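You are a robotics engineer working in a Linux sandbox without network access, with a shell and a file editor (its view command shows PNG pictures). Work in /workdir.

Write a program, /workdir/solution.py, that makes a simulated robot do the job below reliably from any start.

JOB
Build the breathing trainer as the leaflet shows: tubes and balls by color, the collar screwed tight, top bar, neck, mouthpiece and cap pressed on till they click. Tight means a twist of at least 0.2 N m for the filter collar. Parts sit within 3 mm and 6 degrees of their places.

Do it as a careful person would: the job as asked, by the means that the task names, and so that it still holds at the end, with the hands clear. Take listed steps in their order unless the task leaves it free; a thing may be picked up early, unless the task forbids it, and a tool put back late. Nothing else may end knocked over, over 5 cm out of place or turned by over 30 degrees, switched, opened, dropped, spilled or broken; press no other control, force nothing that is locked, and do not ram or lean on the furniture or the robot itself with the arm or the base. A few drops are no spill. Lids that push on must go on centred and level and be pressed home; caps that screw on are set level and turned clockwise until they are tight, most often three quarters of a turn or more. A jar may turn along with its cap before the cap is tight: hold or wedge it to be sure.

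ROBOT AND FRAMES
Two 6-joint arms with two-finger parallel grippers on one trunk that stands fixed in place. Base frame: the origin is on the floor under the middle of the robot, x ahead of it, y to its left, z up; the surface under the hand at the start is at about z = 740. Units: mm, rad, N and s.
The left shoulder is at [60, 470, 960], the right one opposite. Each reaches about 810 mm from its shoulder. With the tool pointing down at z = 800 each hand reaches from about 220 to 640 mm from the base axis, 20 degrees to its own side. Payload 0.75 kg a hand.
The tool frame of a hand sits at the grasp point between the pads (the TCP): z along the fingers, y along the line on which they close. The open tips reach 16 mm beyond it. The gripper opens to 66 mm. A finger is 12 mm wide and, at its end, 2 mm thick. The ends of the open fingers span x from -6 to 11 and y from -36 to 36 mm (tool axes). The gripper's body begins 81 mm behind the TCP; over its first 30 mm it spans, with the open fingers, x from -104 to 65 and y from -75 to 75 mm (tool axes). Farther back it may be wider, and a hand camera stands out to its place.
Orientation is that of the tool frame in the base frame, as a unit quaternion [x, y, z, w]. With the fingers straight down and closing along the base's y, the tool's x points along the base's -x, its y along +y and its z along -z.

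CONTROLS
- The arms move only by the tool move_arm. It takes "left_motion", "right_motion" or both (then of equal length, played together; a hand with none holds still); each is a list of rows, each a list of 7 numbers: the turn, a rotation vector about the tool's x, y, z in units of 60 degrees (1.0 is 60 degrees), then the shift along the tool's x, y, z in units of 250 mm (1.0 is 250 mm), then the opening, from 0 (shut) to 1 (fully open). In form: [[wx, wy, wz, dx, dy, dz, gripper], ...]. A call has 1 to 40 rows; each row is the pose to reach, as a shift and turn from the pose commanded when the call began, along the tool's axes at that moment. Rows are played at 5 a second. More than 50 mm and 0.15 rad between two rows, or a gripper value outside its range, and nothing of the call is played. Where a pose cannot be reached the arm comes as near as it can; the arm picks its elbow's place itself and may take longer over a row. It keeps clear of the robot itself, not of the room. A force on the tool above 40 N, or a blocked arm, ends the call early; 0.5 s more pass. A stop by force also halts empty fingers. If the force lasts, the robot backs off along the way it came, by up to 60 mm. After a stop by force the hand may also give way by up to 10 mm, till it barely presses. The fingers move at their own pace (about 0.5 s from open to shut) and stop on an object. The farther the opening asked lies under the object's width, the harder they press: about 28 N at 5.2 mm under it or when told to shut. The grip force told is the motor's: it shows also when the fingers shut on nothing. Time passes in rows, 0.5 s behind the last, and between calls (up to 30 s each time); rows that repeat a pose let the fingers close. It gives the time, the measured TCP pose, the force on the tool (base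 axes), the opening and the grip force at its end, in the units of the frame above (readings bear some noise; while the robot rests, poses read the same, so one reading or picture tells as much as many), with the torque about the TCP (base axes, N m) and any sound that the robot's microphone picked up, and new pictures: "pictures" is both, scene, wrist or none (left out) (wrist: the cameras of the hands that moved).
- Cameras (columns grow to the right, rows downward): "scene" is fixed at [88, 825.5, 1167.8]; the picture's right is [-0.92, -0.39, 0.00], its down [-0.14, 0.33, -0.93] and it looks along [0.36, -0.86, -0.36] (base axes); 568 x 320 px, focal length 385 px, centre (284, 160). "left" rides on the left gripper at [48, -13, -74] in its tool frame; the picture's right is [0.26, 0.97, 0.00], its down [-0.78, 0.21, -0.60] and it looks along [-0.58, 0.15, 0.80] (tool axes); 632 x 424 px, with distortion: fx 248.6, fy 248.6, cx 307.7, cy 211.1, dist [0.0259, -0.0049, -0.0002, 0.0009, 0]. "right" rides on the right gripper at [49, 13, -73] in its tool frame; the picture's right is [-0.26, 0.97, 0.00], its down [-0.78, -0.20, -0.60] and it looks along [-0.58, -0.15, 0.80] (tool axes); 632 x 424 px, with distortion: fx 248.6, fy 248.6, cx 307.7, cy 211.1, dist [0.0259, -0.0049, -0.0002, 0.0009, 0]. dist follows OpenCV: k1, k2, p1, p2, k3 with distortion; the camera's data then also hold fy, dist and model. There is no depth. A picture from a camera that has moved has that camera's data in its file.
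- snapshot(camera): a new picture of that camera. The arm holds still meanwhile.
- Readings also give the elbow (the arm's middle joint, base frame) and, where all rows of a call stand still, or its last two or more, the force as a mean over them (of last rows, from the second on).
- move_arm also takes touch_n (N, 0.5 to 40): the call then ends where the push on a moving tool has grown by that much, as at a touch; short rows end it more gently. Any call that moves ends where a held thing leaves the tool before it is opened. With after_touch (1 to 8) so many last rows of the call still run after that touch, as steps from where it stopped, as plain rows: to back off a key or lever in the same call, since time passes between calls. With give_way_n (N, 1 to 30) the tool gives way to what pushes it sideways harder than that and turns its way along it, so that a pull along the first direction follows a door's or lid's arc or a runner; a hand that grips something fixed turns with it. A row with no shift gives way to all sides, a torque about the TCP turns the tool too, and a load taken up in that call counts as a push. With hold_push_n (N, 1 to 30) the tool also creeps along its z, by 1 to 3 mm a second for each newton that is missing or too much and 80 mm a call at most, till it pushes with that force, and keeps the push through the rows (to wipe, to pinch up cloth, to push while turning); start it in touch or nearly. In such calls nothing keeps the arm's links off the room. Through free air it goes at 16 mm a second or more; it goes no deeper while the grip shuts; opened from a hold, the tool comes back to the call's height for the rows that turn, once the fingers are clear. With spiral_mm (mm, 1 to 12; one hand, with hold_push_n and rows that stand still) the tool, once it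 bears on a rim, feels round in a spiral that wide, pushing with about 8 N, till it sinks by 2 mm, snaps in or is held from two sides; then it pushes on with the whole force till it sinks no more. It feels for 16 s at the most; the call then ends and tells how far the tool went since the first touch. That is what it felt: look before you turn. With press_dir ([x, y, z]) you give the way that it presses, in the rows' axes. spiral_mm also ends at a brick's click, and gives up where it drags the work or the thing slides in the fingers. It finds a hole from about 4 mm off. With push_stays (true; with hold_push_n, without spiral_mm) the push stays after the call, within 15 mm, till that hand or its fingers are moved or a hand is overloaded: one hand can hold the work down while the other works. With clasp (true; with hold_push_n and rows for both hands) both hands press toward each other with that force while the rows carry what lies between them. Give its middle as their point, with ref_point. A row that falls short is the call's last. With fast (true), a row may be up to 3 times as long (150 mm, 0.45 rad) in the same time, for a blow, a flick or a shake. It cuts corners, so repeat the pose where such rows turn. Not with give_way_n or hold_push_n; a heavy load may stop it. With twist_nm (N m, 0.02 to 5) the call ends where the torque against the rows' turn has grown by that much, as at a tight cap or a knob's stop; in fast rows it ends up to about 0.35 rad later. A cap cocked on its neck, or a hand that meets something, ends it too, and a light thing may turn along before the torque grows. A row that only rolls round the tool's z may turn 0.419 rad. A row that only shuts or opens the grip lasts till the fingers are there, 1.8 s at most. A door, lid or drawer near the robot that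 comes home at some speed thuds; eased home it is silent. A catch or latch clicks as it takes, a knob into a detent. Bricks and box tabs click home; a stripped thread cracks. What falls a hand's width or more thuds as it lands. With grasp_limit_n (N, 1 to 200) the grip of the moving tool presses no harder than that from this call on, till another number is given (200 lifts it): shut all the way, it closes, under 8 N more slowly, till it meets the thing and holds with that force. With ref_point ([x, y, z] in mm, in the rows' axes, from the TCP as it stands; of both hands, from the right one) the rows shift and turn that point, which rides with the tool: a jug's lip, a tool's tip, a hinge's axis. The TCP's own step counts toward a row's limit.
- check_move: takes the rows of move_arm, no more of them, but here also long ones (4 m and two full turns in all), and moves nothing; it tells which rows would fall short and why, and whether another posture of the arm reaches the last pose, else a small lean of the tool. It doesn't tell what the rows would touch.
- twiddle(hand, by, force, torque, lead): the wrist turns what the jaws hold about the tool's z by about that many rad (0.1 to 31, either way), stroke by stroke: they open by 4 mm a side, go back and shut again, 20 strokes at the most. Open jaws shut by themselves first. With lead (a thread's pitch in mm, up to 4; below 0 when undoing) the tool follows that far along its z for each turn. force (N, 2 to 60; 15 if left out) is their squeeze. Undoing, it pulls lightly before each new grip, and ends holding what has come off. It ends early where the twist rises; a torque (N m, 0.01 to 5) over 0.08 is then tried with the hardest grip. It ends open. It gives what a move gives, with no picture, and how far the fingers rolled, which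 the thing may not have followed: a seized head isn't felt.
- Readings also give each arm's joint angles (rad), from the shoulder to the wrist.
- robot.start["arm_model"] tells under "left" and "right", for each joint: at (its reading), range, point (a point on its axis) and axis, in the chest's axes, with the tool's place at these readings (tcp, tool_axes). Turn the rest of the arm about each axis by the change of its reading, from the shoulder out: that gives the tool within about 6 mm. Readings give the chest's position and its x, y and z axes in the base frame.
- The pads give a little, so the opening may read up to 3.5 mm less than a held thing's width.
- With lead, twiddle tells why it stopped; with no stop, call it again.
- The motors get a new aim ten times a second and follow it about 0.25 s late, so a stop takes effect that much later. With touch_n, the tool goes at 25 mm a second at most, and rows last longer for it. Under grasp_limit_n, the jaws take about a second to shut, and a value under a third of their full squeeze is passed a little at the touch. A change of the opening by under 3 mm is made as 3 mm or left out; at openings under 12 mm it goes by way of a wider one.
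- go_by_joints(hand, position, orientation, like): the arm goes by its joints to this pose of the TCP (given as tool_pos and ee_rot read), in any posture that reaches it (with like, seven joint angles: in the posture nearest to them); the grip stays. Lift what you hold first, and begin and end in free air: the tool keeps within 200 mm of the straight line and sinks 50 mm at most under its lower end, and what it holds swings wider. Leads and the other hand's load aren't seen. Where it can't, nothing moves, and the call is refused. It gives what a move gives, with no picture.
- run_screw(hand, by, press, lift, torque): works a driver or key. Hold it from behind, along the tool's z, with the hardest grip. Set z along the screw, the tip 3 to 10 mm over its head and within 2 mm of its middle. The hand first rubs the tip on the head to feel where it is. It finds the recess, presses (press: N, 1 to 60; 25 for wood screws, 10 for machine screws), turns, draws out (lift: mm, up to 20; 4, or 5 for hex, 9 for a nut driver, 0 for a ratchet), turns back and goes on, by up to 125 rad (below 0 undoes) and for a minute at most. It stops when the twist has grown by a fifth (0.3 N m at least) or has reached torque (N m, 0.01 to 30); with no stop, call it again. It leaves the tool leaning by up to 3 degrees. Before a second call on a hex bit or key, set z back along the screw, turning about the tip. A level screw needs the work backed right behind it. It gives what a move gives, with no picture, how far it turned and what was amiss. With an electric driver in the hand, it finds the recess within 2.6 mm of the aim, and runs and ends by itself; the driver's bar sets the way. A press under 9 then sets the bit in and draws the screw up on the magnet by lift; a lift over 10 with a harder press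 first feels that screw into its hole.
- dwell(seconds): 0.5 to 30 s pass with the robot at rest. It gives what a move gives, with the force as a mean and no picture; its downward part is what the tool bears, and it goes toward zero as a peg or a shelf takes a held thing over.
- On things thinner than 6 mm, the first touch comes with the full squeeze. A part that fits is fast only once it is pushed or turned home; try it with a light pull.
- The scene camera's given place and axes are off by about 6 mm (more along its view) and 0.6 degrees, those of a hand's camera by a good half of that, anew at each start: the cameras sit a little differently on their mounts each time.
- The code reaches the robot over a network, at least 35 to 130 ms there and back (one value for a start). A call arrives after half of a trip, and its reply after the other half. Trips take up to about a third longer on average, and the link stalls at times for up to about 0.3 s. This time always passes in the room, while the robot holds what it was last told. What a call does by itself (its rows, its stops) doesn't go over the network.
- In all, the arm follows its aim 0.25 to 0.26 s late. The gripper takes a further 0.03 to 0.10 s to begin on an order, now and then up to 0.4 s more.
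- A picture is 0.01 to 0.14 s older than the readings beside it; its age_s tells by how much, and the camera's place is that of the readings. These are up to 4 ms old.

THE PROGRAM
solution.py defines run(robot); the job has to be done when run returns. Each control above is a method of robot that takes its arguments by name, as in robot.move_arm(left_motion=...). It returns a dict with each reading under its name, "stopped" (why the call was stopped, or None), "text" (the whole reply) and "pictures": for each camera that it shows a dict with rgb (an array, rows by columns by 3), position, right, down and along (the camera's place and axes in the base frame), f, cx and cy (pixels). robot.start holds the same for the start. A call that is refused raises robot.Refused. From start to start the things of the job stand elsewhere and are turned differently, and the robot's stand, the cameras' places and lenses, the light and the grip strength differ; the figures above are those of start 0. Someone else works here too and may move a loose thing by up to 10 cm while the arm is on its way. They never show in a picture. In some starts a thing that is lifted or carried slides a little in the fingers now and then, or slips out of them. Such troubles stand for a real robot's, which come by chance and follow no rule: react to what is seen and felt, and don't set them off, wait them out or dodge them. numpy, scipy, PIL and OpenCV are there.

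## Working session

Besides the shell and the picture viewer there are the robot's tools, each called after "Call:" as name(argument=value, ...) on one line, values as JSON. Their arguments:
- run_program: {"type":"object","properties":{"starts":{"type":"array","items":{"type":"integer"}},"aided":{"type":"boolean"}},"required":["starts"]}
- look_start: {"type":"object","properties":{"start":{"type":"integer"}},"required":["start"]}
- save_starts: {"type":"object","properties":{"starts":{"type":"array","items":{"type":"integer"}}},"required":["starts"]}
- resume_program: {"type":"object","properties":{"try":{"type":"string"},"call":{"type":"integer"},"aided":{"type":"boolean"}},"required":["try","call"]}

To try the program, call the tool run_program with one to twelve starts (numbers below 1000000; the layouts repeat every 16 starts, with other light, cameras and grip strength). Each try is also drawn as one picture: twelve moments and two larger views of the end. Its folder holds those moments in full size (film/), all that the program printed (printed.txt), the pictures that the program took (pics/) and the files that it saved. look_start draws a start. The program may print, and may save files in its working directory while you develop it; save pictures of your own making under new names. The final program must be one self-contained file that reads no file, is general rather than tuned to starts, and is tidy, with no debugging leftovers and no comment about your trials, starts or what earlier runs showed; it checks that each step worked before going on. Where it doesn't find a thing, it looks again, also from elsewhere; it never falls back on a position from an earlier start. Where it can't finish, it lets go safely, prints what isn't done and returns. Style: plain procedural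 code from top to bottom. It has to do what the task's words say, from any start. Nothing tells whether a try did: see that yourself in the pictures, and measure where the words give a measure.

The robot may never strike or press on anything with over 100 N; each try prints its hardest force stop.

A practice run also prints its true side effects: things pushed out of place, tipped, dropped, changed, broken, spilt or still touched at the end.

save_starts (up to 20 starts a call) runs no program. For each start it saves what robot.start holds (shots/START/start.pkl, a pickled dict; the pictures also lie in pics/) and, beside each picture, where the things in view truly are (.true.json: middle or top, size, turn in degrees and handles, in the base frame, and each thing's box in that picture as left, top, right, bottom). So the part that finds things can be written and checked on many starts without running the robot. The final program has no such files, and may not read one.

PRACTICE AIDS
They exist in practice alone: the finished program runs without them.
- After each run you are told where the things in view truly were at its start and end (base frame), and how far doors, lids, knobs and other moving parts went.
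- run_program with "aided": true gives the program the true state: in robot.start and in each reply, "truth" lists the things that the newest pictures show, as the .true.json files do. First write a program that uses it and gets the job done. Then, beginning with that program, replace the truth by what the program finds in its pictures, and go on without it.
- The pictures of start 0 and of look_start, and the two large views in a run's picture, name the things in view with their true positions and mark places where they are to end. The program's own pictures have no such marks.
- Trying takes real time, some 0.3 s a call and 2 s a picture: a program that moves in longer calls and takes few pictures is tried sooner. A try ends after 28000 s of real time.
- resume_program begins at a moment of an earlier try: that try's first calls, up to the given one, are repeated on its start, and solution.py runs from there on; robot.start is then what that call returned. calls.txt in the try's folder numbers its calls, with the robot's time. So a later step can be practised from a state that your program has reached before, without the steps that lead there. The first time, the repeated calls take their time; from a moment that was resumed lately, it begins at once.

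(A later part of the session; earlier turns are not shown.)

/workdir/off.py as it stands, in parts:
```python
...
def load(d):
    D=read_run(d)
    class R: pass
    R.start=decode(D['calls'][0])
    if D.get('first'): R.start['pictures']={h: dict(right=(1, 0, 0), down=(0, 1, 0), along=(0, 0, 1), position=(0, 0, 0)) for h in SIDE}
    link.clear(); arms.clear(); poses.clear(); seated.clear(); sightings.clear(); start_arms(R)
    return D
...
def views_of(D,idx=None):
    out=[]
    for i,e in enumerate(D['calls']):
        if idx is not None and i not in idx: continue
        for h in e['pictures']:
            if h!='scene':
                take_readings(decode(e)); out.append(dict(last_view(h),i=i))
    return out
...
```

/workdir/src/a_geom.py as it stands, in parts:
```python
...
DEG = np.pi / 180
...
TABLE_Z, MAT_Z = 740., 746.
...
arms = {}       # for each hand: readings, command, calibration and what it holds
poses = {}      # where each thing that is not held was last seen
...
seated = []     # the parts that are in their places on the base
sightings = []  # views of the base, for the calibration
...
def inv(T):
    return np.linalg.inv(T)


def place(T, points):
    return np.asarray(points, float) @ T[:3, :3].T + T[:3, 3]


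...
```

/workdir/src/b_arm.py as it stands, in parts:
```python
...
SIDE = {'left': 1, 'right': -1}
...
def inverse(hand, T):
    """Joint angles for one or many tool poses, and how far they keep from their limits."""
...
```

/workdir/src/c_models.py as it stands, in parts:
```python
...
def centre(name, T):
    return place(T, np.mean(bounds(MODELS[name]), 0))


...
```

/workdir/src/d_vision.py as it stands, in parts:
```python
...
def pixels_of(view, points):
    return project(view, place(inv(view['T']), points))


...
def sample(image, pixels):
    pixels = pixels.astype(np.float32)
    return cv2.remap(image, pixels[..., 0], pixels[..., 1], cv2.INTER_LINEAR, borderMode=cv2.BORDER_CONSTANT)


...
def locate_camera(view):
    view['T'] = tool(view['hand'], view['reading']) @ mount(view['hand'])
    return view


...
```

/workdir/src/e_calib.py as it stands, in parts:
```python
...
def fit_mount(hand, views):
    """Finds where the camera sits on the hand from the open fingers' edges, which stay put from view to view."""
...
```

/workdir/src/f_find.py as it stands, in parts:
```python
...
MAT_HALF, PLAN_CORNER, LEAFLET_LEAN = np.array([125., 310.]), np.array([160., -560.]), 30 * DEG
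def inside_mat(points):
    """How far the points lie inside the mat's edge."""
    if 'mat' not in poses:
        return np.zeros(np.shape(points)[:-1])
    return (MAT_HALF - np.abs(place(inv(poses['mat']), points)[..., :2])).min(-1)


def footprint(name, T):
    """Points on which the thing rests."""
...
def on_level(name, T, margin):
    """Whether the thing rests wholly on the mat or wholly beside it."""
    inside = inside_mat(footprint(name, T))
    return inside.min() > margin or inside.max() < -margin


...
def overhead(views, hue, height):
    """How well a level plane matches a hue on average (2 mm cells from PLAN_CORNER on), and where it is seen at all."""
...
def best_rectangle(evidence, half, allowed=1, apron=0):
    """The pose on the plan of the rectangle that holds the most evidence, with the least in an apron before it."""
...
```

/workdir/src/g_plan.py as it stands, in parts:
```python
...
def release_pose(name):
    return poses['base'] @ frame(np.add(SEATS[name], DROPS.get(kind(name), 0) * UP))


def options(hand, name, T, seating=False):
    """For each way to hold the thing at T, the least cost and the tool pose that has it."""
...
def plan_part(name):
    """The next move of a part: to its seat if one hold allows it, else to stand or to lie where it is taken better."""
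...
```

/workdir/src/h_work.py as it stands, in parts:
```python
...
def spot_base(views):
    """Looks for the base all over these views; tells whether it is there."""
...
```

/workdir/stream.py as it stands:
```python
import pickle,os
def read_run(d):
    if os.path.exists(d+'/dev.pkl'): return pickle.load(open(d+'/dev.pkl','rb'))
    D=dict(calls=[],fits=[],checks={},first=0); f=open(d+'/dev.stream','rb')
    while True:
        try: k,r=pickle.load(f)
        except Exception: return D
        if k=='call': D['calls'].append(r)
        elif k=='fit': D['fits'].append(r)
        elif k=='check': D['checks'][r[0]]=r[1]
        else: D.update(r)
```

```bash
cd /workdir; export OMP_NUM_THREADS=1 OPENBLAS_NUM_THREADS=1; head -16 runs/020_start54/log.txt; cat > t26.py <<'E'
exec(open('off.py').read())
D=load('runs/020_start54'); views=views_of(D,range(1,31))
for h in SIDE: fit_mount(h,[v for v in views if v['hand']==h])
print(spot_base(views))
match, seen, _ = overhead(views, 'mat', MAT_Z)
score, T = best_rectangle(np.clip(match - .4, -.3, .3) * seen, MAT_HALF); print(score,T)
a=np.uint8(np.clip(match,0,1)*255)[::-1,::-1]
ims=[v['rgb'][::-1,::-1,::-1] for v in (views[1],views[3],views[8])]
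top=np.hstack(ims); b=np.zeros((424,top.shape[1],3),np.uint8); b[:350,:560]=a[...,None]; b[:,632:1264]=views[1]['maps']['mat'][::-1,::-1,None]; b[:,1264:]=views[8]['maps']['mat'][::-1,::-1,None]
cv2.imwrite('v/a.png',np.vstack([top,b]))
for v in views[1],views[8]:
    px=pixels_of(v,np.array([(400,60,746),(450,-100,746),(560,-100,746),(300,0,740)])); print(sample(v['image'],px[None]))
E
python3 t26.py 2>&1 | tail -22
```

```text
[30]   fit sight base score 0.79 236 err [11.9  3.6  5.6] tilt 3 0
[30]   fit sight base score 0.96 13 err [-1.3  6.4 -5.2] tilt 0 0
[30]   fit sight base score 0.75 197 err [-2.6  7.6 -6.3] tilt 0 0
[30]   fit sight base score 0.68 176 err [-7.1 12.6 -0.3] tilt 0 0
[30]   fit sight base score 0.74 105 err [-8.7 10.1 -0.2] tilt 1 0
[30]   fit sight base score 0.77 136 err [-9.9 11.3 -1.1] tilt 0 0
[30]   fit sight base score 0.69 151 err [-6.3 13.5 -4.2] tilt 1 0
[30]   fit sight base score 0.63 138 err [  6.1 -10.4   8.1] tilt 3 0
[30]   fit sight base score 0.0 0 err [-1.6 -0.2 -2.2] tilt 0 0
[30]   fit sight base score 0.69 163 err [-3.3  4.3 -5.9] tilt 1 0
[30]   fit sight base score 0.72 178 err [-3.7  2.  -4.6] tilt 0 0
[30]   fit sight base score 0.58 95 err [-4.9 -6.7 -6.6] tilt 0 0
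[30]   fit sight base score 0.67 119 err [-9.1  4.4 -0. ] tilt 0 0
[30]   fit sight base score 0.66 147 err [-2.5 -7.  -6.5] tilt 0 0
[30] TROUBLE the mat is not in sight
[60]   fit sight base score 0.75 212 err [-3.  -0.6 -1.8] tilt 0 0
  fit sight base score 0.7661615264316568 136 err  tilt 0 None
  fit sight base score 0.6947433045165822 151 err  tilt 1 None
  fit sight base score 0.6267606685807586 138 err  tilt 3 None
  fit sight base score 0.0 0 err  tilt 0 None
  fit sight base score 0.6919215125930515 163 err  tilt 1 None
  fit sight base score 0.7192495508743271 178 err  tilt 0 None
  fit sight base score 0.5816636810876181 95 err  tilt 0 None
  fit sight base score 0.6719202079662177 119 err  tilt 0 None
  fit sight base score 0.6612935017620016 147 err  tilt 0 None
True
0.08235287722491909 [[  1.  -0.   0. 464.]
 [  0.   1.   0. -18.]
 [  0.   0.   1. 740.]
 [  0.   0.   0.   1.]]
[[[ 46.8  65.6  49.5]
  [ 26.1  26.6  28.9]
  [  5.7   3.    2.1]
  [136.2 126.9 107.9]]]
[[[ 16.1  12.5  11.7]
  [ 52.2 111.  150. ]
  [ 26.5  91.9 131.8]
  [143.9 125.  108.1]]]
```

View /workdir/v/a.png

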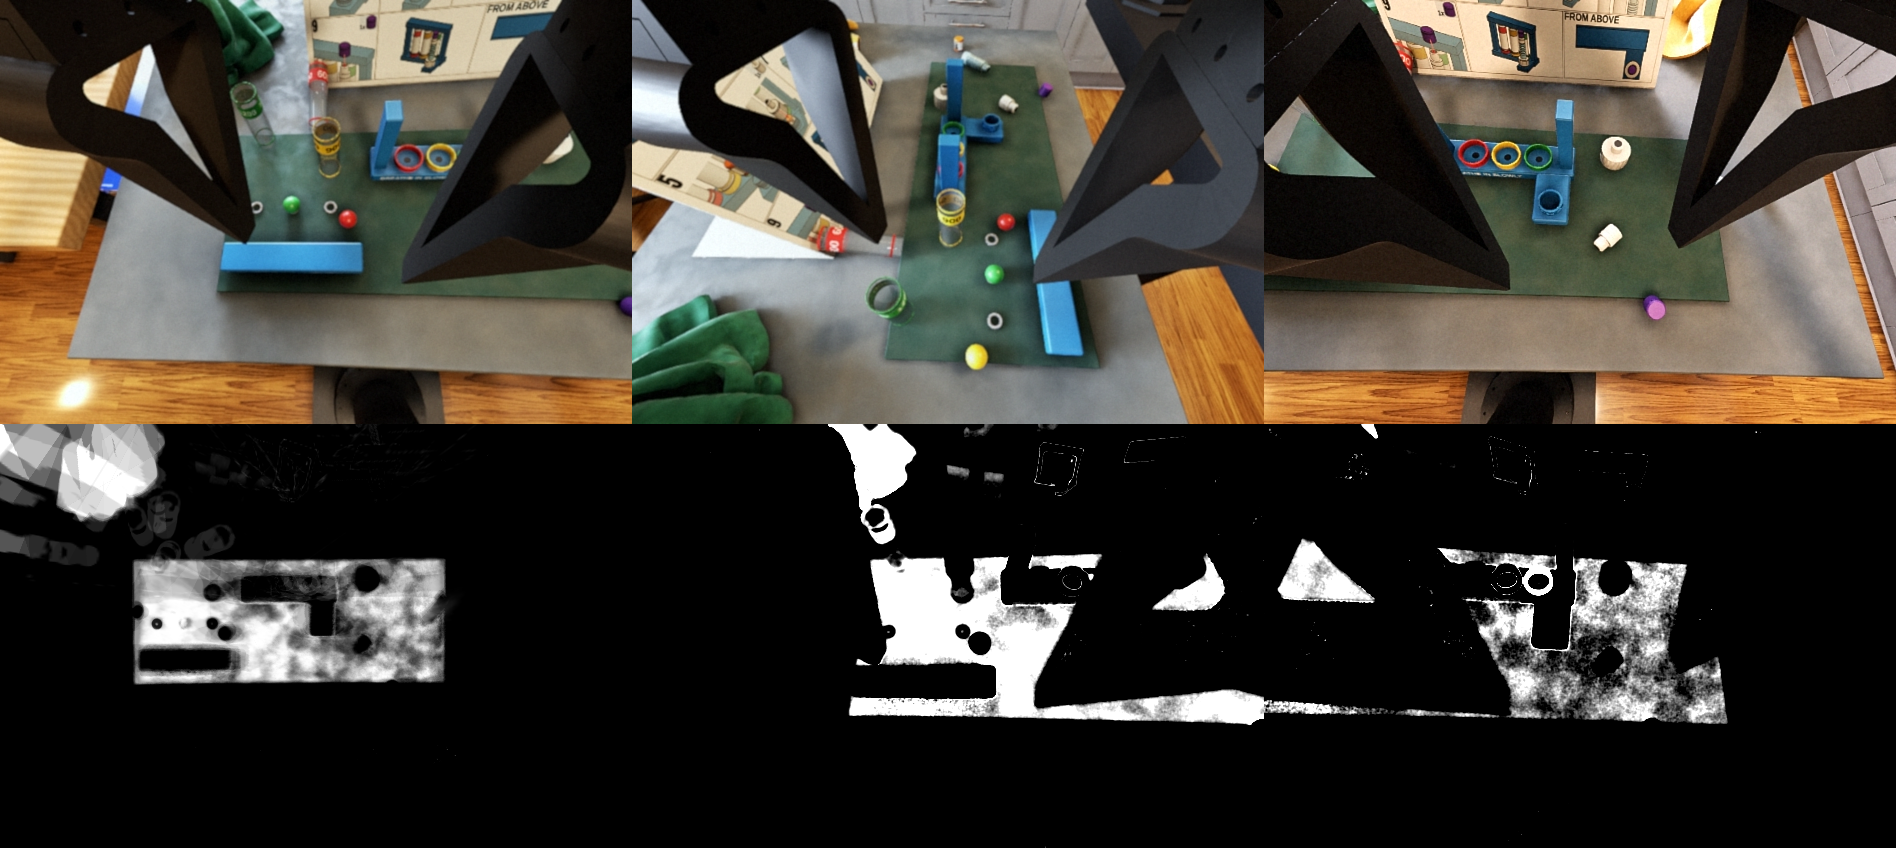

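```bash
cd /workdir; export OMP_NUM_THREADS=1 OPENBLAS_NUM_THREADS=1; cat > t26.py <<'E'
exec(open('off.py').read())
def say(*a): pass
for run in sys.argv[1:]:
    try: D=load(run)
    except Exception as e: continue
    if len(D['calls'])<31 or D.get('first'): continue
    views=views_of(D,range(1,31)); tr={}
    for e in D['calls'][:31]:
        for o in e.get('truth') or []: tr[o['name']]=o
    if D['checks']:
        arms.update(copy.deepcopy(D['checks'][min(D['checks'])][1]['arms']))
    else:
        for h in SIDE: fit_mount(h,[v for v in views if v['hand']==h])
        spot_base(views)
    c=tr['trainer board']['centre']; out=run[5:]
    g=np.stack(np.meshgrid(np.arange(-170,171,10),np.arange(-400,401,10)),-1).reshape(-1,2); P=np.c_[g+c[:2],np.full(len(g),745)]
    ins=(np.abs(g)<(110,295)).all(1); outs=(np.abs(g)>(140,325)).any(1)
    for h in SIDE:
        A=[];B=[]
        for v in views:
            if v['hand']!=h: continue
            locate_camera(v); px=pixels_of(v,P)[None]; ok=(sample(v['free'],px)[0]>.9)&(place(inv(v['T']),P)[:,2]>50); col=sample(v['image'],px)[0]; A+=list(col[ok&ins]); B+=list(col[ok&outs])
        for X in A,B:
            X=np.array(X); l=X.mean(1)+10; out+=' | %s gr %s gb %s'%(np.median(X,0).astype(int),np.percentile((X[:,1]-X[:,0])/l*100,[30,50,70]).astype(int),np.percentile((X[:,1]-X[:,2])/l*100,[50]).astype(int))
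    print(out,flush=True)
E
python3 t26.py runs/017* runs/018* 2>&1 > a.txt & python3 t26.py runs/020* 2>&1 > b.txt; wait; cat a.txt b.txt
```

```text
017_start16 | [67 93 79] gr [24 27 31] gb [13] | [146 149 146] gr [0 1 2] gb [1] | [67 90 77] gr [22 25 28] gb [15] | [161 163 159] gr [0 0 1] gb [1]
017_start18 | [58 81 68] gr [22 26 31] gb [17] | [123 121 115] gr [-2 -1  0] gb [4] | [61 84 70] gr [22 25 29] gb [18] | [128 126 117] gr [-2  0  0] gb [4]
017_start19 | [42 62 49] gr [25 30 35] gb [21] | [121 124 118] gr [-1  2  3] gb [4] | [52 70 56] gr [21 25 30] gb [21] | [150 152 147] gr [-2  0  2] gb [3]
017_start20 | [50 76 66] gr [25 29 33] gb [14] | [121 122 122] gr [-1  0  1] gb [1] | [62 81 66] gr [19 21 25] gb [21] | [141 134 125] gr [-7 -5 -4] gb [5]
017_start21 | [57 83 70] gr [24 29 35] gb [17] | [132 133 122] gr [0 1 3] gb [3] | [58 82 65] gr [24 28 32] gb [21] | [128 128 118] gr [-1  1  3] gb [5]
017_start23 | [51 67 57] gr [20 24 28] gb [11] | [144 145 153] gr [-3  0  1] gb [-1] | [46 58 50] gr [19 22 24] gb [12] | [134 135 140] gr [-2  0  1] gb [-2]
017_start24 | [ 73 108 103] gr [23 26 31] gb [13] | [177 177 172] gr [0 0 0] gb [2] | [106 143 130] gr [22 25 28] gb [13] | [201 199 195] gr [-1  0  0] gb [2]
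017_start27 | [69 92 73] gr [22 26 31] gb [20] | [135 141 143] gr [2 3 5] gb [0] | [66 86 68] gr [22 25 28] gb [21] | [135 141 143] gr [1 3 4] gb [0]
017_start28 | [65 88 74] gr [22 25 30] gb [17] | [152 146 137] gr [-3 -1  0] gb [4] | [70 87 72] gr [17 20 23] gb [19] | [154 146 137] gr [-7 -5 -3] gb [6]
017_start30 | [57 81 68] gr [25 28 33] gb [15] | [122 124 122] gr [-1  1  3] gb [1] | [65 89 76] gr [23 25 29] gb [15] | [139 140 135] gr [-3  0  1] gb [2]
017_start33 | [53 73 61] gr [22 26 30] gb [15] | [132 129 123] gr [-3 -1  0] gb [1] | [63 85 73] gr [23 25 28] gb [16] | [146 146 141] gr [-2  0  0] gb [2]
018_start16 | [67 93 79] gr [24 27 31] gb [13] | [145 149 146] gr [0 1 2] gb [1] | [68 90 77] gr [22 25 28] gb [15] | [162 164 160] gr [0 0 1] gb [1]
018_start18 | [58 81 68] gr [22 26 31] gb [17] | [123 121 115] gr [-2 -1  0] gb [4] | [61 84 70] gr [23 25 29] gb [18] | [128 126 117] gr [-2  0  0] gb [4]
018_start20 | [50 76 67] gr [25 29 33] gb [14] | [121 122 122] gr [-1  0  1] gb [1] | [62 81 66] gr [19 21 25] gb [21] | [142 134 125] gr [-7 -5 -4] gb [5]
018_start29 | [57 79 62] gr [20 23 27] gb [29] | [143 137 119] gr [-6 -4 -2] gb [13] | [71 96 74] gr [22 25 28] gb [28] | [153 149 131] gr [-3 -2  0] gb [11]
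020_start39 | [ 79 106  94] gr [22 26 30] gb [8] | [180 180 184] gr [0 1 2] gb [-1] | [ 78 102  91] gr [22 25 28] gb [11] | [172 176 180] gr [0 2 3] gb [-1]
020_start40 | [64 97 90] gr [26 29 34] gb [14] | [155 159 153] gr [1 1 2] gb [3] | [ 75 102  90] gr [22 25 28] gb [15] | [152 149 142] gr [-2 -1 -1] gb [4]
020_start43 | [59 85 71] gr [27 31 36] gb [18] | [118 128 127] gr [5 7 9] gb [0] | [68 95 79] gr [25 28 32] gb [17] | [136 143 147] gr [2 5 7] gb [-1]
020_start44 | [62 85 75] gr [23 28 33] gb [10] | [159 165 169] gr [0 2 4] gb [-2] | [62 83 72] gr [22 26 30] gb [13] | [163 172 176] gr [0 3 4] gb [-2]
020_start46 | [52 69 51] gr [16 20 27] gb [26] | [109 100  89] gr [-11  -8  -5] gb [10] | [57 77 60] gr [20 23 28] gb [21] | [120 116 108] gr [-6 -3  0] gb [6]
020_start47 | [59 78 63] gr [21 25 29] gb [20] | [122 124 119] gr [0 0 2] gb [5] | [59 78 62] gr [20 23 26] gb [21] | [133 132 126] gr [-2 -1  0] gb [5]
020_start49 | [51 72 61] gr [28 31 34] gb [15] | [137 148 149] gr [4 6 7] gb [-2] | [54 72 60] gr [22 25 28] gb [17] | [148 151 150] gr [0 1 2] gb [0]
020_start51 | [42 61 59] gr [25 29 33] gb [4] | [127 132 142] gr [0 3 3] gb [-6] | [31 47 44] gr [27 30 34] gb [6] | [107 114 121] gr [2 4 5] gb [-5]
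020_start53 | [47 68 62] gr [26 31 37] gb [3] | [121 136 149] gr [4 8 9] gb [-7] | [51 71 62] gr [25 28 33] gb [10] | [138 149 158] gr [0 5 6] gb [-3]
020_start54 | [60 79 61] gr [19 24 29] gb [18] | [135 133 129] gr [-4  0  2] gb [3] | [63 76 56] gr [12 16 21] gb [25] | [143 133 122] gr [-12  -7  -4] gb [6]
```

```bash
cd /workdir; export OMP_NUM_THREADS=1 OPENBLAS_NUM_THREADS=1; grep -B3 -A1 "no hand can take the top" runs/020_start{53,39,44}/log.txt | cut -c1-200; cat > t27.py <<'E'
exec(open('off.py').read())
def state(run,call):
    D=load('runs/'+run); c=max(k for k in D['checks'] if k<=call); st=copy.deepcopy(D['checks'][c][1])
    [arms[h].update(a) for h,a in st['arms'].items()]; poses.update(st['poses']); seated.extend(st['seated']); sightings.extend(st['sightings']); return D
def desc(m):
    if not m: return None
    f=lambda T:'%d/%d'%(np.arccos(np.clip(-T[2,2],-1,1))/DEG,inverse(m['hand'],T)[0][5]/DEG)
    return '%s%.1f(%s>%s)'%(m['hand'][0],m['cost'],f(m['pick']),f(m['leave']))
if __name__=='__main__' and sys.argv[0]=='t27.py':
  for run,c in (('020_start49',222),('020_start53',333),('020_start39',314),('020_start44',233)):
    D=state(run,c); n='top bar'; T=poses[n]
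    print(run,T[:3,3],T[:3,2]*57,on_level(n,T,1),inside_mat(footprint(n,T)),desc(plan_part(n)))
    for h in SIDE: print(h,options(h,n,T)[0],options(h,n,release_pose(n),True)[0])
    print([(k,centre(k,P).round()) for k,P in poses.items() if np.linalg.norm(centre(k,P)-T[:3,3])<200])
E
python3 t27.py 2>&1 | tail -22
```

```text
runs/020_start53/log.txt-[315] CHECK ['top bar'] 6 real 1741 cpu 281 MB 342 sim 803.5
runs/020_start53/log.txt-[315] MOVE top bar left 1.87 True [391.1  14.7 863.8]
runs/020_start53/log.txt-[318]   fit inspect top bar score 0.79 152 err [-2.5 13.4 -6.4] tilt 1 0
runs/020_start53/log.txt:[318] TROUBLE no hand can take the top bar
runs/020_start53/log.txt-[326]   fit sight base score 0.58 414 err [ 1.3  3.8 -0. ] tilt 0 0
--
runs/020_start39/log.txt-[296] CHECK ['top bar'] 6 real 1556 cpu 213 MB 341 sim 718.7
runs/020_start39/log.txt-[296] MOVE top bar left 0.7 True [410.  60. 863.]
runs/020_start39/log.txt-[299]   fit inspect top bar score 0.87 150 err [-4.4 -0.3 -7.3] tilt 0 0
runs/020_start39/log.txt:[299] TROUBLE no hand can take the top bar
runs/020_start39/log.txt-[307]   fit sight base score 0.73 358 err [0.2 4.8 0.4] tilt 0 0
--
runs/020_start44/log.txt-[215] CHECK ['top bar'] 6 real 1015 cpu 101 MB 341 sim 450.5
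runs/020_start44/log.txt-[215] MOVE top bar left 0.59 True [407.   69.  863.7]
runs/020_start44/log.txt-[218]   fit inspect top bar score 0.87 153 err [-0.6 -7.1 -6. ] tilt 0 0
runs/020_start44/log.txt:[218] TROUBLE no hand can take the top bar
runs/020_start44/log.txt-[226]   fit sight base score 0.68 360 err [-0.1 -1.9 -0.4] tilt 0 0
020_start49 [390.2 286.1 738.5] [-0.1  0.4 57. ] True [10.6 43.4 24.2 62.2] None
left [inf inf inf inf inf] [inf 2.3 0.7 1.3 inf]
right [inf inf inf inf inf] [inf inf inf inf inf]
[('mat', array([469., 291., 747.])), ('top bar', array([390., 286., 750.])), ('red tube', array([406., 108., 818.])), ('red ball', array([406., 108., 778.]))]
020_start53 [337.7 198.4 739.1] [-1.   0.3 57. ] False [-1.7 43.7 23.7 61.7] None
left [inf inf inf inf inf] [inf 1.5 2.  1.3 inf]
right [inf inf inf inf inf] [inf inf inf inf inf]
[('mat', array([417., 191., 747.])), ('top bar', array([337., 198., 751.])), ('red tube', array([350.,  29., 818.])), ('red ball', array([350.,  29., 778.])), ('yellow ball', array([391.,  14., 778.]))]
020_start39 [385.4 284.6 738.2] [ 0.7  0.1 57. ] True [16.1 43.  23.4 61.4] None
left [inf inf inf inf inf] [inf inf 0.7 1.3 inf]
right [inf inf inf inf inf] [inf inf inf inf inf]
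[('mat', array([465., 295., 747.])), ('top bar', array([386., 285., 750.])), ('red ball', array([388.,  98., 777.]))]
020_start44 [385.2 281.8 739.5] [ 0.7  0.2 57. ] True [14.9 44.4 25.2 63.2] None
left [inf inf inf inf inf] [inf inf 0.5 1.3 inf]
right [inf inf inf inf inf] [inf inf inf inf inf]
[('mat', array([463., 291., 747.])), ('top bar', array([385., 282., 751.])), ('red tube', array([386., 107., 817.])), ('red ball', array([386., 107., 777.]))]
```

```bash
cd /workdir; export OMP_NUM_THREADS=1 OPENBLAS_NUM_THREADS=1; grep -h "found top bar" runs/01[78]*/log.txt runs/020*/log.txt | cut -c1-100 | head -30; grep -E "fit .* top bar" runs/018*/log.txt runs/020_start4[037]/log.txt | cut -c1-140; cat fv.py; python3 fv.py 020_start39 299 2
```

```text
[43] found top bar 0.84 [-4.2  1.6 -0.7] True 0
[43] found top bar 0.89 [1.9 1.9 0.1] True 0
[43] found top bar 0.95 [-2.5 -1.4 -0.1] True 0
[43] found top bar 0.94 [-0.7  3.8 -1.1] True 0
[43] found top bar 0.85 [-2.4  4.6 -0.9] True 0
[43] found top bar 0.93 [-1.4  1.8 -0.8] True 0
[43] found top bar 0.86 [ 5.4  0.3 -0.2] True 0
[43] found top bar 0.83 [-0.7 -2.4 -0.9] True 0
[43] found top bar 0.88 [-5.4  0.8  0.2] True 0
[43] found top bar 0.9 [-3.4 -0.1 -1.6] True 0
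[43] found top bar 0.88 [1.1 1.1 0.5] True 0
[43] found top bar 0.77 [ 0.3  0.4 -0.7] True 0
[43] found top bar 0.88 [-0.5  0.4 -0.4] True 0
runs/018_start16/log.txt:[281]   fit inspect top bar score 0.77 146 err [-5.6  5.3 -3.5] tilt 3 0
runs/018_start16/log.txt:[285]   fit at grip top bar score 0.75 193 err [-5.3  5.3 -2.5] tilt 1 0
runs/018_start16/log.txt:[293]   fit held top bar score 0.5 171 err [-5.9  2.9 -3.7] tilt 3 2
runs/018_start16/log.txt:[295]   fit held top bar score 0.57 170 err [-4.6  3.  -4.7] tilt 0 2
runs/018_start16/log.txt:[310]   fit seated top bar score 0.64 125 err [-2.3  0.6 -5.1] tilt 2 0
runs/018_start20/log.txt:[292]   fit inspect top bar score 0.68 149 err [-4.2  0.9 -2.6] tilt 2 0
runs/018_start20/log.txt:[295]   fit at grip top bar score 0.73 187 err [-4.4  0.9 -2.1] tilt 1 0
runs/018_start20/log.txt:[302]   fit held top bar score 0.71 174 err [ 0.5 -5.6 -1.2] tilt 3 2
runs/018_start20/log.txt:[304]   fit held top bar score 0.78 175 err [ 2.  -5.5 -1.1] tilt 0 1
runs/018_start20/log.txt:[310]   fit held top bar score 0.78 173 err [ 1.8 -6.2 -1.4] tilt 2 1
runs/018_start20/log.txt:[312]   fit held top bar score 0.78 171 err [ 1.2 -6.7 -1.8] tilt 0 1
runs/018_start20/log.txt:[319]   fit held top bar score 0.8 175 err [ 1.5 -6.3 -2. ] tilt 2 1
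runs/018_start20/log.txt:[321]   fit held top bar score 0.79 173 err [ 2.6 -6.2 -1.1] tilt 0 1
runs/018_start20/log.txt:[335]   fit seated top bar score 0.83 147 err [ 2.2 -7.1 -2.4] tilt 2 0
runs/020_start40/log.txt:[237]   fit inspect top bar score 0.93 151 err [-2.1  4.5  0.2] tilt 0 0
runs/020_start40/log.txt:[240]   fit at grip top bar score 0.93 197 err [-2.6  3.9 -0.9] tilt 0 0
runs/020_start40/log.txt:[248]   fit held top bar score 0.9 178 err [ 1.1  0.9 -0.8] tilt 0 1
runs/020_start40/log.txt:[250]   fit held top bar score 0.91 178 err [ 1.6  0.4 -1.2] tilt 0 1
runs/020_start40/log.txt:[269]   fit seated top bar score 0.97 135 err [-1.2  1.5 -1.4] tilt 0 0
runs/020_start43/log.txt:[217]   fit inspect top bar score 0.74 147 err [ 4.2  3.  -3.4] tilt 2 0
runs/020_start43/log.txt:[220]   fit at grip top bar score 0.69 202 err [ 4.   2.8 -2.4] tilt 1 0
runs/020_start43/log.txt:[229]   fit held top bar score 0.69 173 err [ 4.6  0.9 -0.8] tilt 2 2
runs/020_start43/log.txt:[231]   fit held top bar score 0.72 173 err [ 6.1  1.2 -0.7] tilt 0 0
runs/020_start43/log.txt:[245]   fit seated top bar score 0.95 143 err [ 4.8 -0.1 -0.6] tilt 1 0
runs/020_start47/log.txt:[283]   fit inspect top bar score 0.8 148 err [-4.1  2.5 -3.8] tilt 2 0
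runs/020_start47/log.txt:[286]   fit at grip top bar score 0.73 204 err [-4.7  2.9 -3.2] tilt 1 0
runs/020_start47/log.txt:[294]   fit held top bar score 0.69 173 err [-2.1  0.7 -0.9] tilt 2 2
runs/020_start47/log.txt:[296]   fit held top bar score 0.71 173 err [-2.3  1.2 -0.8] tilt 0 0
runs/020_start47/log.txt:[314]   fit seated top bar score 0.87 139 err [-1.4  0.8 -0.8] tilt 0 0
# fv.py run  call[,call..] [scale] : overlays of logged fits
exec(open('off.py').read())
D=load('runs/'+sys.argv[1]); sc=float(sys.argv[3]) if len(sys.argv)>3 else 1.2
ims=[]
for c in map(int,sys.argv[2].split(',')):
    c-=D['first']; e=decode(D['calls'][c]); take_readings(e); h=[k for k in e['pictures'] if k!='scene'][0]
    F=[f for f in D['fits'] if f['call']==c and f['label']!='sight']
    if F: arms[h]['mount']=F[0]['mount']
    v=last_view(h)
    if F: v['T']=F[0]['camera']
    im=cv2.resize(v['rgb'][:,:,::-1],None,fx=sc,fy=sc,interpolation=cv2.INTER_CUBIC)
    for f in F:
        P,n,hue=contour(v,f['model'],f['T'],[(g['model'],g['T']) for g in F if g is not f])
        for p in pixels_of(v,place(f['T'],P)): cv2.circle(im,tuple(np.round((p+.5)*sc-.5).astype(int)),1 if sc>1.9 else 0,(255,0,255) if f['name']!='base' else (0,255,255),-1)
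    if len(sys.argv)>4:
        x0,y0,x1,y1=[int(int(a)*sc) for a in sys.argv[4].split(',')]; im=im[y0:y1,x0:x1]
    im=np.ascontiguousarray(im[::-1,::-1]); cv2.putText(im,str(c+D['first']),(4,18),0,.6,(255,255,255),2); ims.append(im)
sheet(ims,max(1,min(len(ims),int(1600/ims[0].shape[1]))))
```

View /workdir/v/a.png

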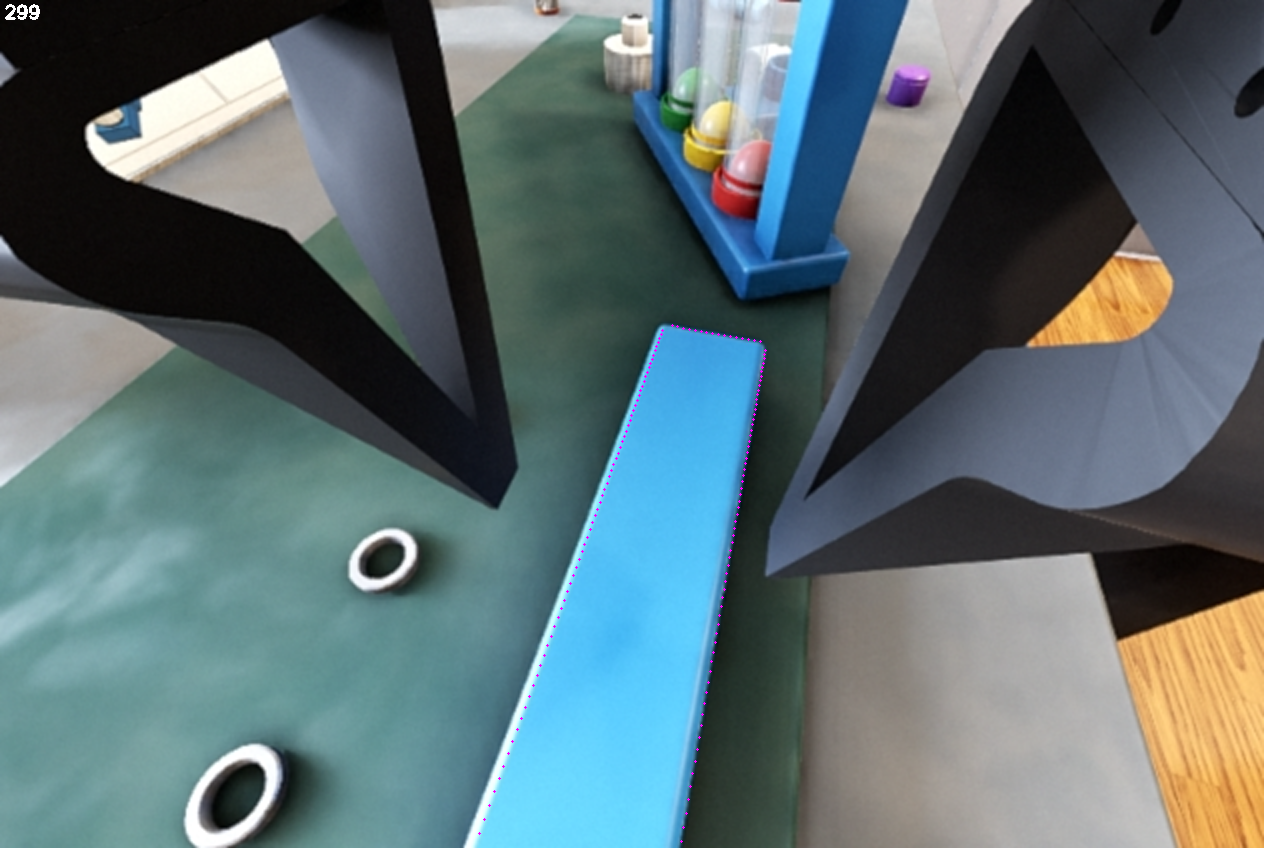

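```bash
cd /workdir; cat > errs.py <<'E'
import re,sys,glob,collections,numpy as np
np.set_printoptions(precision=1,suppress=True,linewidth=200)
R=collections.defaultdict(list)
for f in sys.argv[1:]:
    seen=collections.Counter()
    for l in open(f+'/log.txt'):
        m=re.match(r'\[(\d+)\]\s+fit (inspect|at grip|held|seated|assembly|collar) (.*) score (\S+) (\d+) err \[(.*)\] tilt (\d+) (\S+)',l)
        if m:
            seen[m[2],m[3]]+=1
            if seen[m[2],m[3]]>4: continue
            R[m[2],m[3].split()[-1]].append([float(m[4])]+[float(x) for x in m[6].split()]+[int(m[7]),float(m[8]),f[-6:],m[1]])
for k,v in sorted(R.items()):
    a=np.array([x[:6] for x in v]); print(k,len(a),'score',np.percentile(a[:,0]*100,[0,10,50]),'z',np.percentile(a[:,3],[0,10,50,90,100]),'xy',np.percentile(np.hypot(a[:,1],a[:,2]),[50,90,100]), [(x[6],x[7],x[0]) for x in v if x[0]<.36][:6])
E
python3 errs.py runs/018* runs/019* runs/020*
```

```text
('assembly', 'base') 56 score [45.  65.5 76. ] z [-1.4 -0.9  0.4  1.3  1.7] xy [3.4 5.4 6.2] []
('at grip', 'ball') 36 score [59. 69. 80.] z [-2.  -1.2 -0.3  0.6  1. ] xy [4.4 6.3 7.7] []
('at grip', 'bar') 5 score [69.  70.6 73. ] z [-3.2 -2.9 -2.4 -1.4 -0.9] xy [4.9 6.7 7.5] []
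('at grip', 'base') 13 score [61.  63.4 71. ] z [-2.2 -1.5  0.4  1.1  1.4] xy [3.4 4.8 5.4] []
('at grip', 'cap') 19 score [64. 65. 73.] z [-0.5  0.1  0.7  1.2  1.7] xy [2.4 4.3 6.9] []
('at grip', 'collar') 10 score [83.  85.7 87.5] z [-0.4 -0.   0.4  2.2  2.5] xy [4.2 6.3 6.8] []
('at grip', 'filter') 10 score [64.  64.9 72.5] z [-1.5 -1.1 -0.4  0.4  1.2] xy [4.2 6.5 6.8] []
('at grip', 'mouthpiece') 26 score [18.  30.5 68.5] z [-1.  -0.8  0.1  1.5  1.9] xy [3.2 6.6 7.2] [('tart20', '578', 0.33), ('tart20', '628', 0.31), ('tart43', '711', 0.3), ('tart47', '717', 0.33), ('tart51', '196', 0.29), ('tart51', '212', 0.18)]
('at grip', 'neck') 9 score [17.  19.4 62. ] z [-1.3 -1.2  0.7  1.5  1.5] xy [ 3.7 12.4 12.8] [('tart20', '521', 0.2), ('tart20', '569', 0.17), ('tart40', '525', 0.33), ('tart47', '662', 0.35)]
('at grip', 'tube') 60 score [15.  45.  71.5] z [-4.4 -2.  -0.2  0.8  1.5] xy [4.2 7.  8. ] [('tart20', '168', 0.21), ('tart53', '173', 0.15)]
('collar', 'collar') 24 score [87.  89.  92.5] z [-0.6 -0.4  0.5  1.7  2.5] xy [3.7 4.8 5.2] []
('held', 'ball') 69 score [58. 65. 80.] z [-4.1 -1.9 -0.4  1.1  1.7] xy [3.8 5.5 6.4] []
('held', 'bar') 12 score [50.  58.2 71.5] z [-4.7 -3.5 -1.1 -0.8 -0.7] xy [5.6 6.6 6.8] []
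('held', 'base') 13 score [12.  61.6 71. ] z [-1.5 -1.4 -0.4  0.6  2.8] xy [3.2 4.8 6. ] [('tart18', '53', 0.12)]
('held', 'cap') 24 score [76.  80.  85.5] z [-0.9 -0.2  0.6  1.4  2.2] xy [2.8 4.7 5.8] []
('held', 'collar') 16 score [79. 82. 88.] z [-0.7 -0.1  0.6  1.5  1.7] xy [3.7 5.6 6.3] []
('held', 'filter') 15 score [58. 61. 67.] z [-3.8 -2.6 -1.2  0.1  1. ] xy [3.9 5.4 6.3] []
('held', 'mouthpiece') 31 score [52. 59. 70.] z [-1.6 -1.1 -0.1  0.9  1.7] xy [3.8 5.7 6.4] []
('held', 'neck') 16 score [25.  28.5 39. ] z [-2.9 -0.1  0.8  2.4  3.6] xy [4.1 5.9 7.4] [('tart20', '528', 0.26), ('tart40', '530', 0.35), ('tart40', '545', 0.31), ('tart40', '547', 0.25)]
('held', 'tube') 98 score [27.  56.4 74. ] z [-3.7 -1.6 -0.2  0.8  2.5] xy [3.4 6.4 7.9] [('tart39', '152', 0.27)]
('inspect', 'ball') 36 score [60. 71. 94.] z [-1.6 -0.8  0.3  1.4  1.7] xy [4.5 6.2 7.3] []
('inspect', 'bar') 8 score [68.  72.2 79.5] z [-7.3 -6.7 -3.6 -1.8  0.2] xy [ 5.1  9.5 13.6] []
('inspect', 'base') 13 score [66.  69.2 75. ] z [-2.4 -1.3  0.4  1.5  1.7] xy [2.8 5.1 5.7] []
('inspect', 'cap') 19 score [58.  68.8 81. ] z [0.1 0.3 0.7 1.2 1.6] xy [2.8 4.1 7.2] []
('inspect', 'collar') 10 score [33.  43.8 76.5] z [-2.2 -0.4  0.4  0.7  1.2] xy [4.1 5.9 6.1] [('tart20', '392', 0.33)]
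('inspect', 'filter') 11 score [27. 28. 84.] z [-3.1 -1.9  0.1  0.6  2. ] xy [3.6 6.8 7.3] [('tart47', '317', 0.28), ('tart47', '325', 0.27)]
('inspect', 'mouthpiece') 28 score [ 8.  53.4 76. ] z [-0.7 -0.2  0.9  2.5  5.6] xy [ 3.7  6.1 97.1] [('tart40', '563', 0.08)]
('inspect', 'neck') 9 score [38.  41.2 56. ] z [-1.8 -1.4  0.3  0.9  0.9] xy [ 3.6 12.6 12.8] []
('inspect', 'tube') 64 score [29. 54. 73.] z [-4.  -1.8 -0.   0.4  1.2] xy [ 4.   6.7 63.4] [('tart53', '116', 0.29)]
('seated', 'ball') 33 score [0. 0. 0.] z [-2.2 -0.8  0.   0.9  2.3] xy [3.6 5.6 7.3] [('tart16', '220', 0.0), ('tart16', '265', 0.0), ('tart18', '179', 0.0), ('tart18', '215', 0.0), ('tart20', '218', 0.0), ('tart20', '254', 0.0)]
('seated', 'bar') 5 score [64.  71.6 87. ] z [-5.1 -4.  -1.4 -0.7 -0.6] xy [2.4 6.4 7.4] []
('seated', 'cap') 5 score [80. 86. 96.] z [1.  1.2 1.9 2.4 2.6] xy [4.3 5.  5.1] []
('seated', 'filter') 5 score [63.  68.6 83. ] z [1.1 1.3 2.8 3.2 3.3] xy [3.7 4.9 5.2] []
('seated', 'mouthpiece') 5 score [54. 60. 71.] z [-0.3  0.1  1.5  4.3  4.4] xy [4.3 4.9 5.3] []
('seated', 'neck') 5 score [32.  37.2 50. ] z [1.  1.8 3.8 4.5 4.7] xy [3.7 5.6 5.6] [('tart40', '561', 0.32)]
('seated', 'tube') 36 score [49.  62.5 70. ] z [-1.1 -0.5  0.2  0.9  1.5] xy [3.2 5.3 6.2] []
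```

```bash
cd /workdir; export OMP_NUM_THREADS=1 OPENBLAS_NUM_THREADS=1; grep -E "neck" runs/020_start40/log.txt | cut -c1-130 | head -14;  python3 fv.py 020_start40 522,525,530,545,547,561,563 2 150,40,470,300; cp v/a.png v/b.png; python3 fv.py 020_start47 317,325,662,717 2 150,40,470,300; cp v/a.png v/c.png;  python3 fv.py 020_start53 116,138,170,173 1.2; sed -n '/^\[9[0-9]\]/,/^\[183/p' runs/020_start53/log.txt | cut -c1-150 | head -60
```

```text
[43] found neck 0.81 [ 3.5  1.1 -0.3] False 90
[520] CHECK ['neck'] 9 real 2446 cpu 147 MB 341 sim 970.0
[520] MOVE neck right 2.74 False [ 391.9 -250.7  746. ]
[522]   fit inspect neck score 0.45 80 err [ 1.7 -1.3  0.5] tilt 88 90
[525]   fit at grip neck score 0.33 74 err [ 0.7 -0.4 -0.1] tilt 89 90
[530]   fit held neck score 0.35 48 err [2.3 0.5 0. ] tilt 0 1
[535] CHECK ['neck'] 9 real 2518 cpu 157 MB 341 sim 1010.0
[535] MOVE neck right 0.01 True [372.7 -59.9 794.6]
[537]   fit inspect neck score 0.52 60 err [ 3.3  0.9 -0.2] tilt 0 0
[540]   fit at grip neck score 0.72 102 err [1.7 0.2 1.5] tilt 1 0
[545]   fit held neck score 0.31 74 err [1.3 0.1 1.6] tilt 1 2
[547]   fit held neck score 0.25 79 err [1.4 0.2 0.5] tilt 2 2
[561]   fit seated neck score 0.32 57 err [0.8 1.8 1. ] tilt 0 0
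[666]   on seat neck [11. 36. 14. 39. 55. 32.]
[93]   lowered [-0.3 -0.5  0.1] [5.4, -6.8, 4.1]
[94]   tried [-0.2 -0.7  0.3] [4.9, -4.0, 1.8]
[97]   fit assembly base score 0.68 280 err [1.3 4.1 0.9] tilt 0 0
[97]   fit seated yellow tube score 0.82 107 err [1.1 4.5 0.9] tilt 0 0
[97]      off seat [-1.6  0.   0.8 -0.1  0.7  0. ] [[389.0, 10.0, 818.0], [766.0, 870.0], 0]
[97]   on seat yellow tube [78.]
[97] CHECK ['red tube', 'green tube'] 1 real 691 cpu 97 MB 342 sim 255.6
[97] MOVE red tube left 6.96 False [495.  416.  755.9]
[99]   fit inspect red tube score 0.78 129 err [-0.2  6.6 -0.5] tilt 91 90
[99] MOVE red tube left 7.53 False [495.  416.  755.9]
[102]   fit inspect red tube score 0.72 198 err [ 0.2  7.5 -2.5] tilt 91 90
[105]   fit at grip red tube score 0.73 211 err [-0.   7.  -2.3] tilt 90 90
[105]      moved [-0.2 -0.3 -0.6  0.  -0.8 -0.2]
[106]   grip 29.1 30.0
[110]   fit held red tube score 0.76 164 err [-2.7  6.  -3.1] tilt 90 90
[110]      slid [-0.6 -1.1  0.  -0.4 -0.2  0.7] 29.1
[114] CHECK ['red tube', 'green tube'] 1 real 887 cpu 152 MB 342 sim 344.6
[114] MOVE red tube left 3.5 False [435. 330. 740.]
[116]   fit inspect red tube score 0.29 94 err [-3.2  7.2 -1.9] tilt 90 90
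[122]   look for red tube left True 0.71 [451.1 388.5 753.5] [453.0, 383.0, 756.0]
[122] MOVE red tube left 4.05 False [495.  416.  755.9]
[124]   fit inspect red tube score 0.72 169 err [-2.   6.8 -4. ] tilt 89 90
[127]   fit at grip red tube score 0.6 175 err [-2.8  7.1 -4.4] tilt 89 90
[127]      moved [-0.9  0.4 -0.7 -0.2  0.3  0.2]
[129]   grip 29.1 29.1
[132]   fit held red tube score 0.62 130 err [-2.5  5.9 -3.7] tilt 89 90
[132]      slid [-0.1  0.5 -0.1  0.   0.2 -0.4] 29.1
[136] CHECK ['red tube', 'green tube'] 1 real 1029 cpu 189 MB 342 sim 420.7
[136] MOVE red tube left 3.5 False [435. 330. 740.]
[138]   fit inspect red tube score 0.28 94 err [-3.4  7.4 -1.9] tilt 90 90
[144]   look for red tube left True 0.7 [450.8 389.8 753.3] [453.0, 384.0, 756.0]
[144] MOVE red tube left 5.06 False [435. 330. 740.]
[146]   fit inspect red tube score 0.32 97 err [-2.6  7.  -2.2] tilt 91 90
[146] MOVE red tube left 4.05 False [495.  416.  755.9]
[148]   fit inspect red tube score 0.72 168 err [-2.5  6.6 -4.1] tilt 89 90
[151]   fit at grip red tube score 0.59 177 err [-2.9  6.6 -4. ] tilt 89 90
[151]      moved [-0.4  0.  -0.  -0.1  0.2  0. ]
[153]   grip 29.1 30.5
[156]   fit held red tube score 0.63 135 err [-2.5  6.6 -3.7] tilt 89 90
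[156]      slid [ 0.1  0.3  0.6 -0.   0.3 -0.2] 29.1
[160] CHECK ['red tube', 'green tube'] 1 real 1182 cpu 226 MB 342 sim 501.5
[160] MOVE red tube left 3.51 False [435. 330. 740.]
[162]   fit inspect red tube score 0.26 93 err [-3.4  7.4 -1.9] tilt 90 90
[168]   look for red tube left True 0.72 [450.4 388.6 753.5] [453.0, 383.0, 756.0]
[168] MOVE red tube left 5.05 False [435. 330. 740.]
[170]   fit inspect red tube score 0.27 93 err [-3.3  6.5 -2.2] tilt 91 90
[173]   fit at grip red tube score 0.15 100 err [-2.9  7.5 -2.6] tilt 90 90
[173]      moved [ 0.3  0.8 -0.1  0.  -0.1 -1.4]
[175]   grip 29.3 29.9
[178]   fit held red tube score 0.67 61 err [-2.8  3.2 -2. ] tilt 8 5
[178]      slid [10.6 -0.2 10.2 -0.1  8.4 -0. ] 29.1
[183] CHECK ['red tube', 'green tube'] 1 real 1332 cpu 257 MB 342 sim 578.0
```

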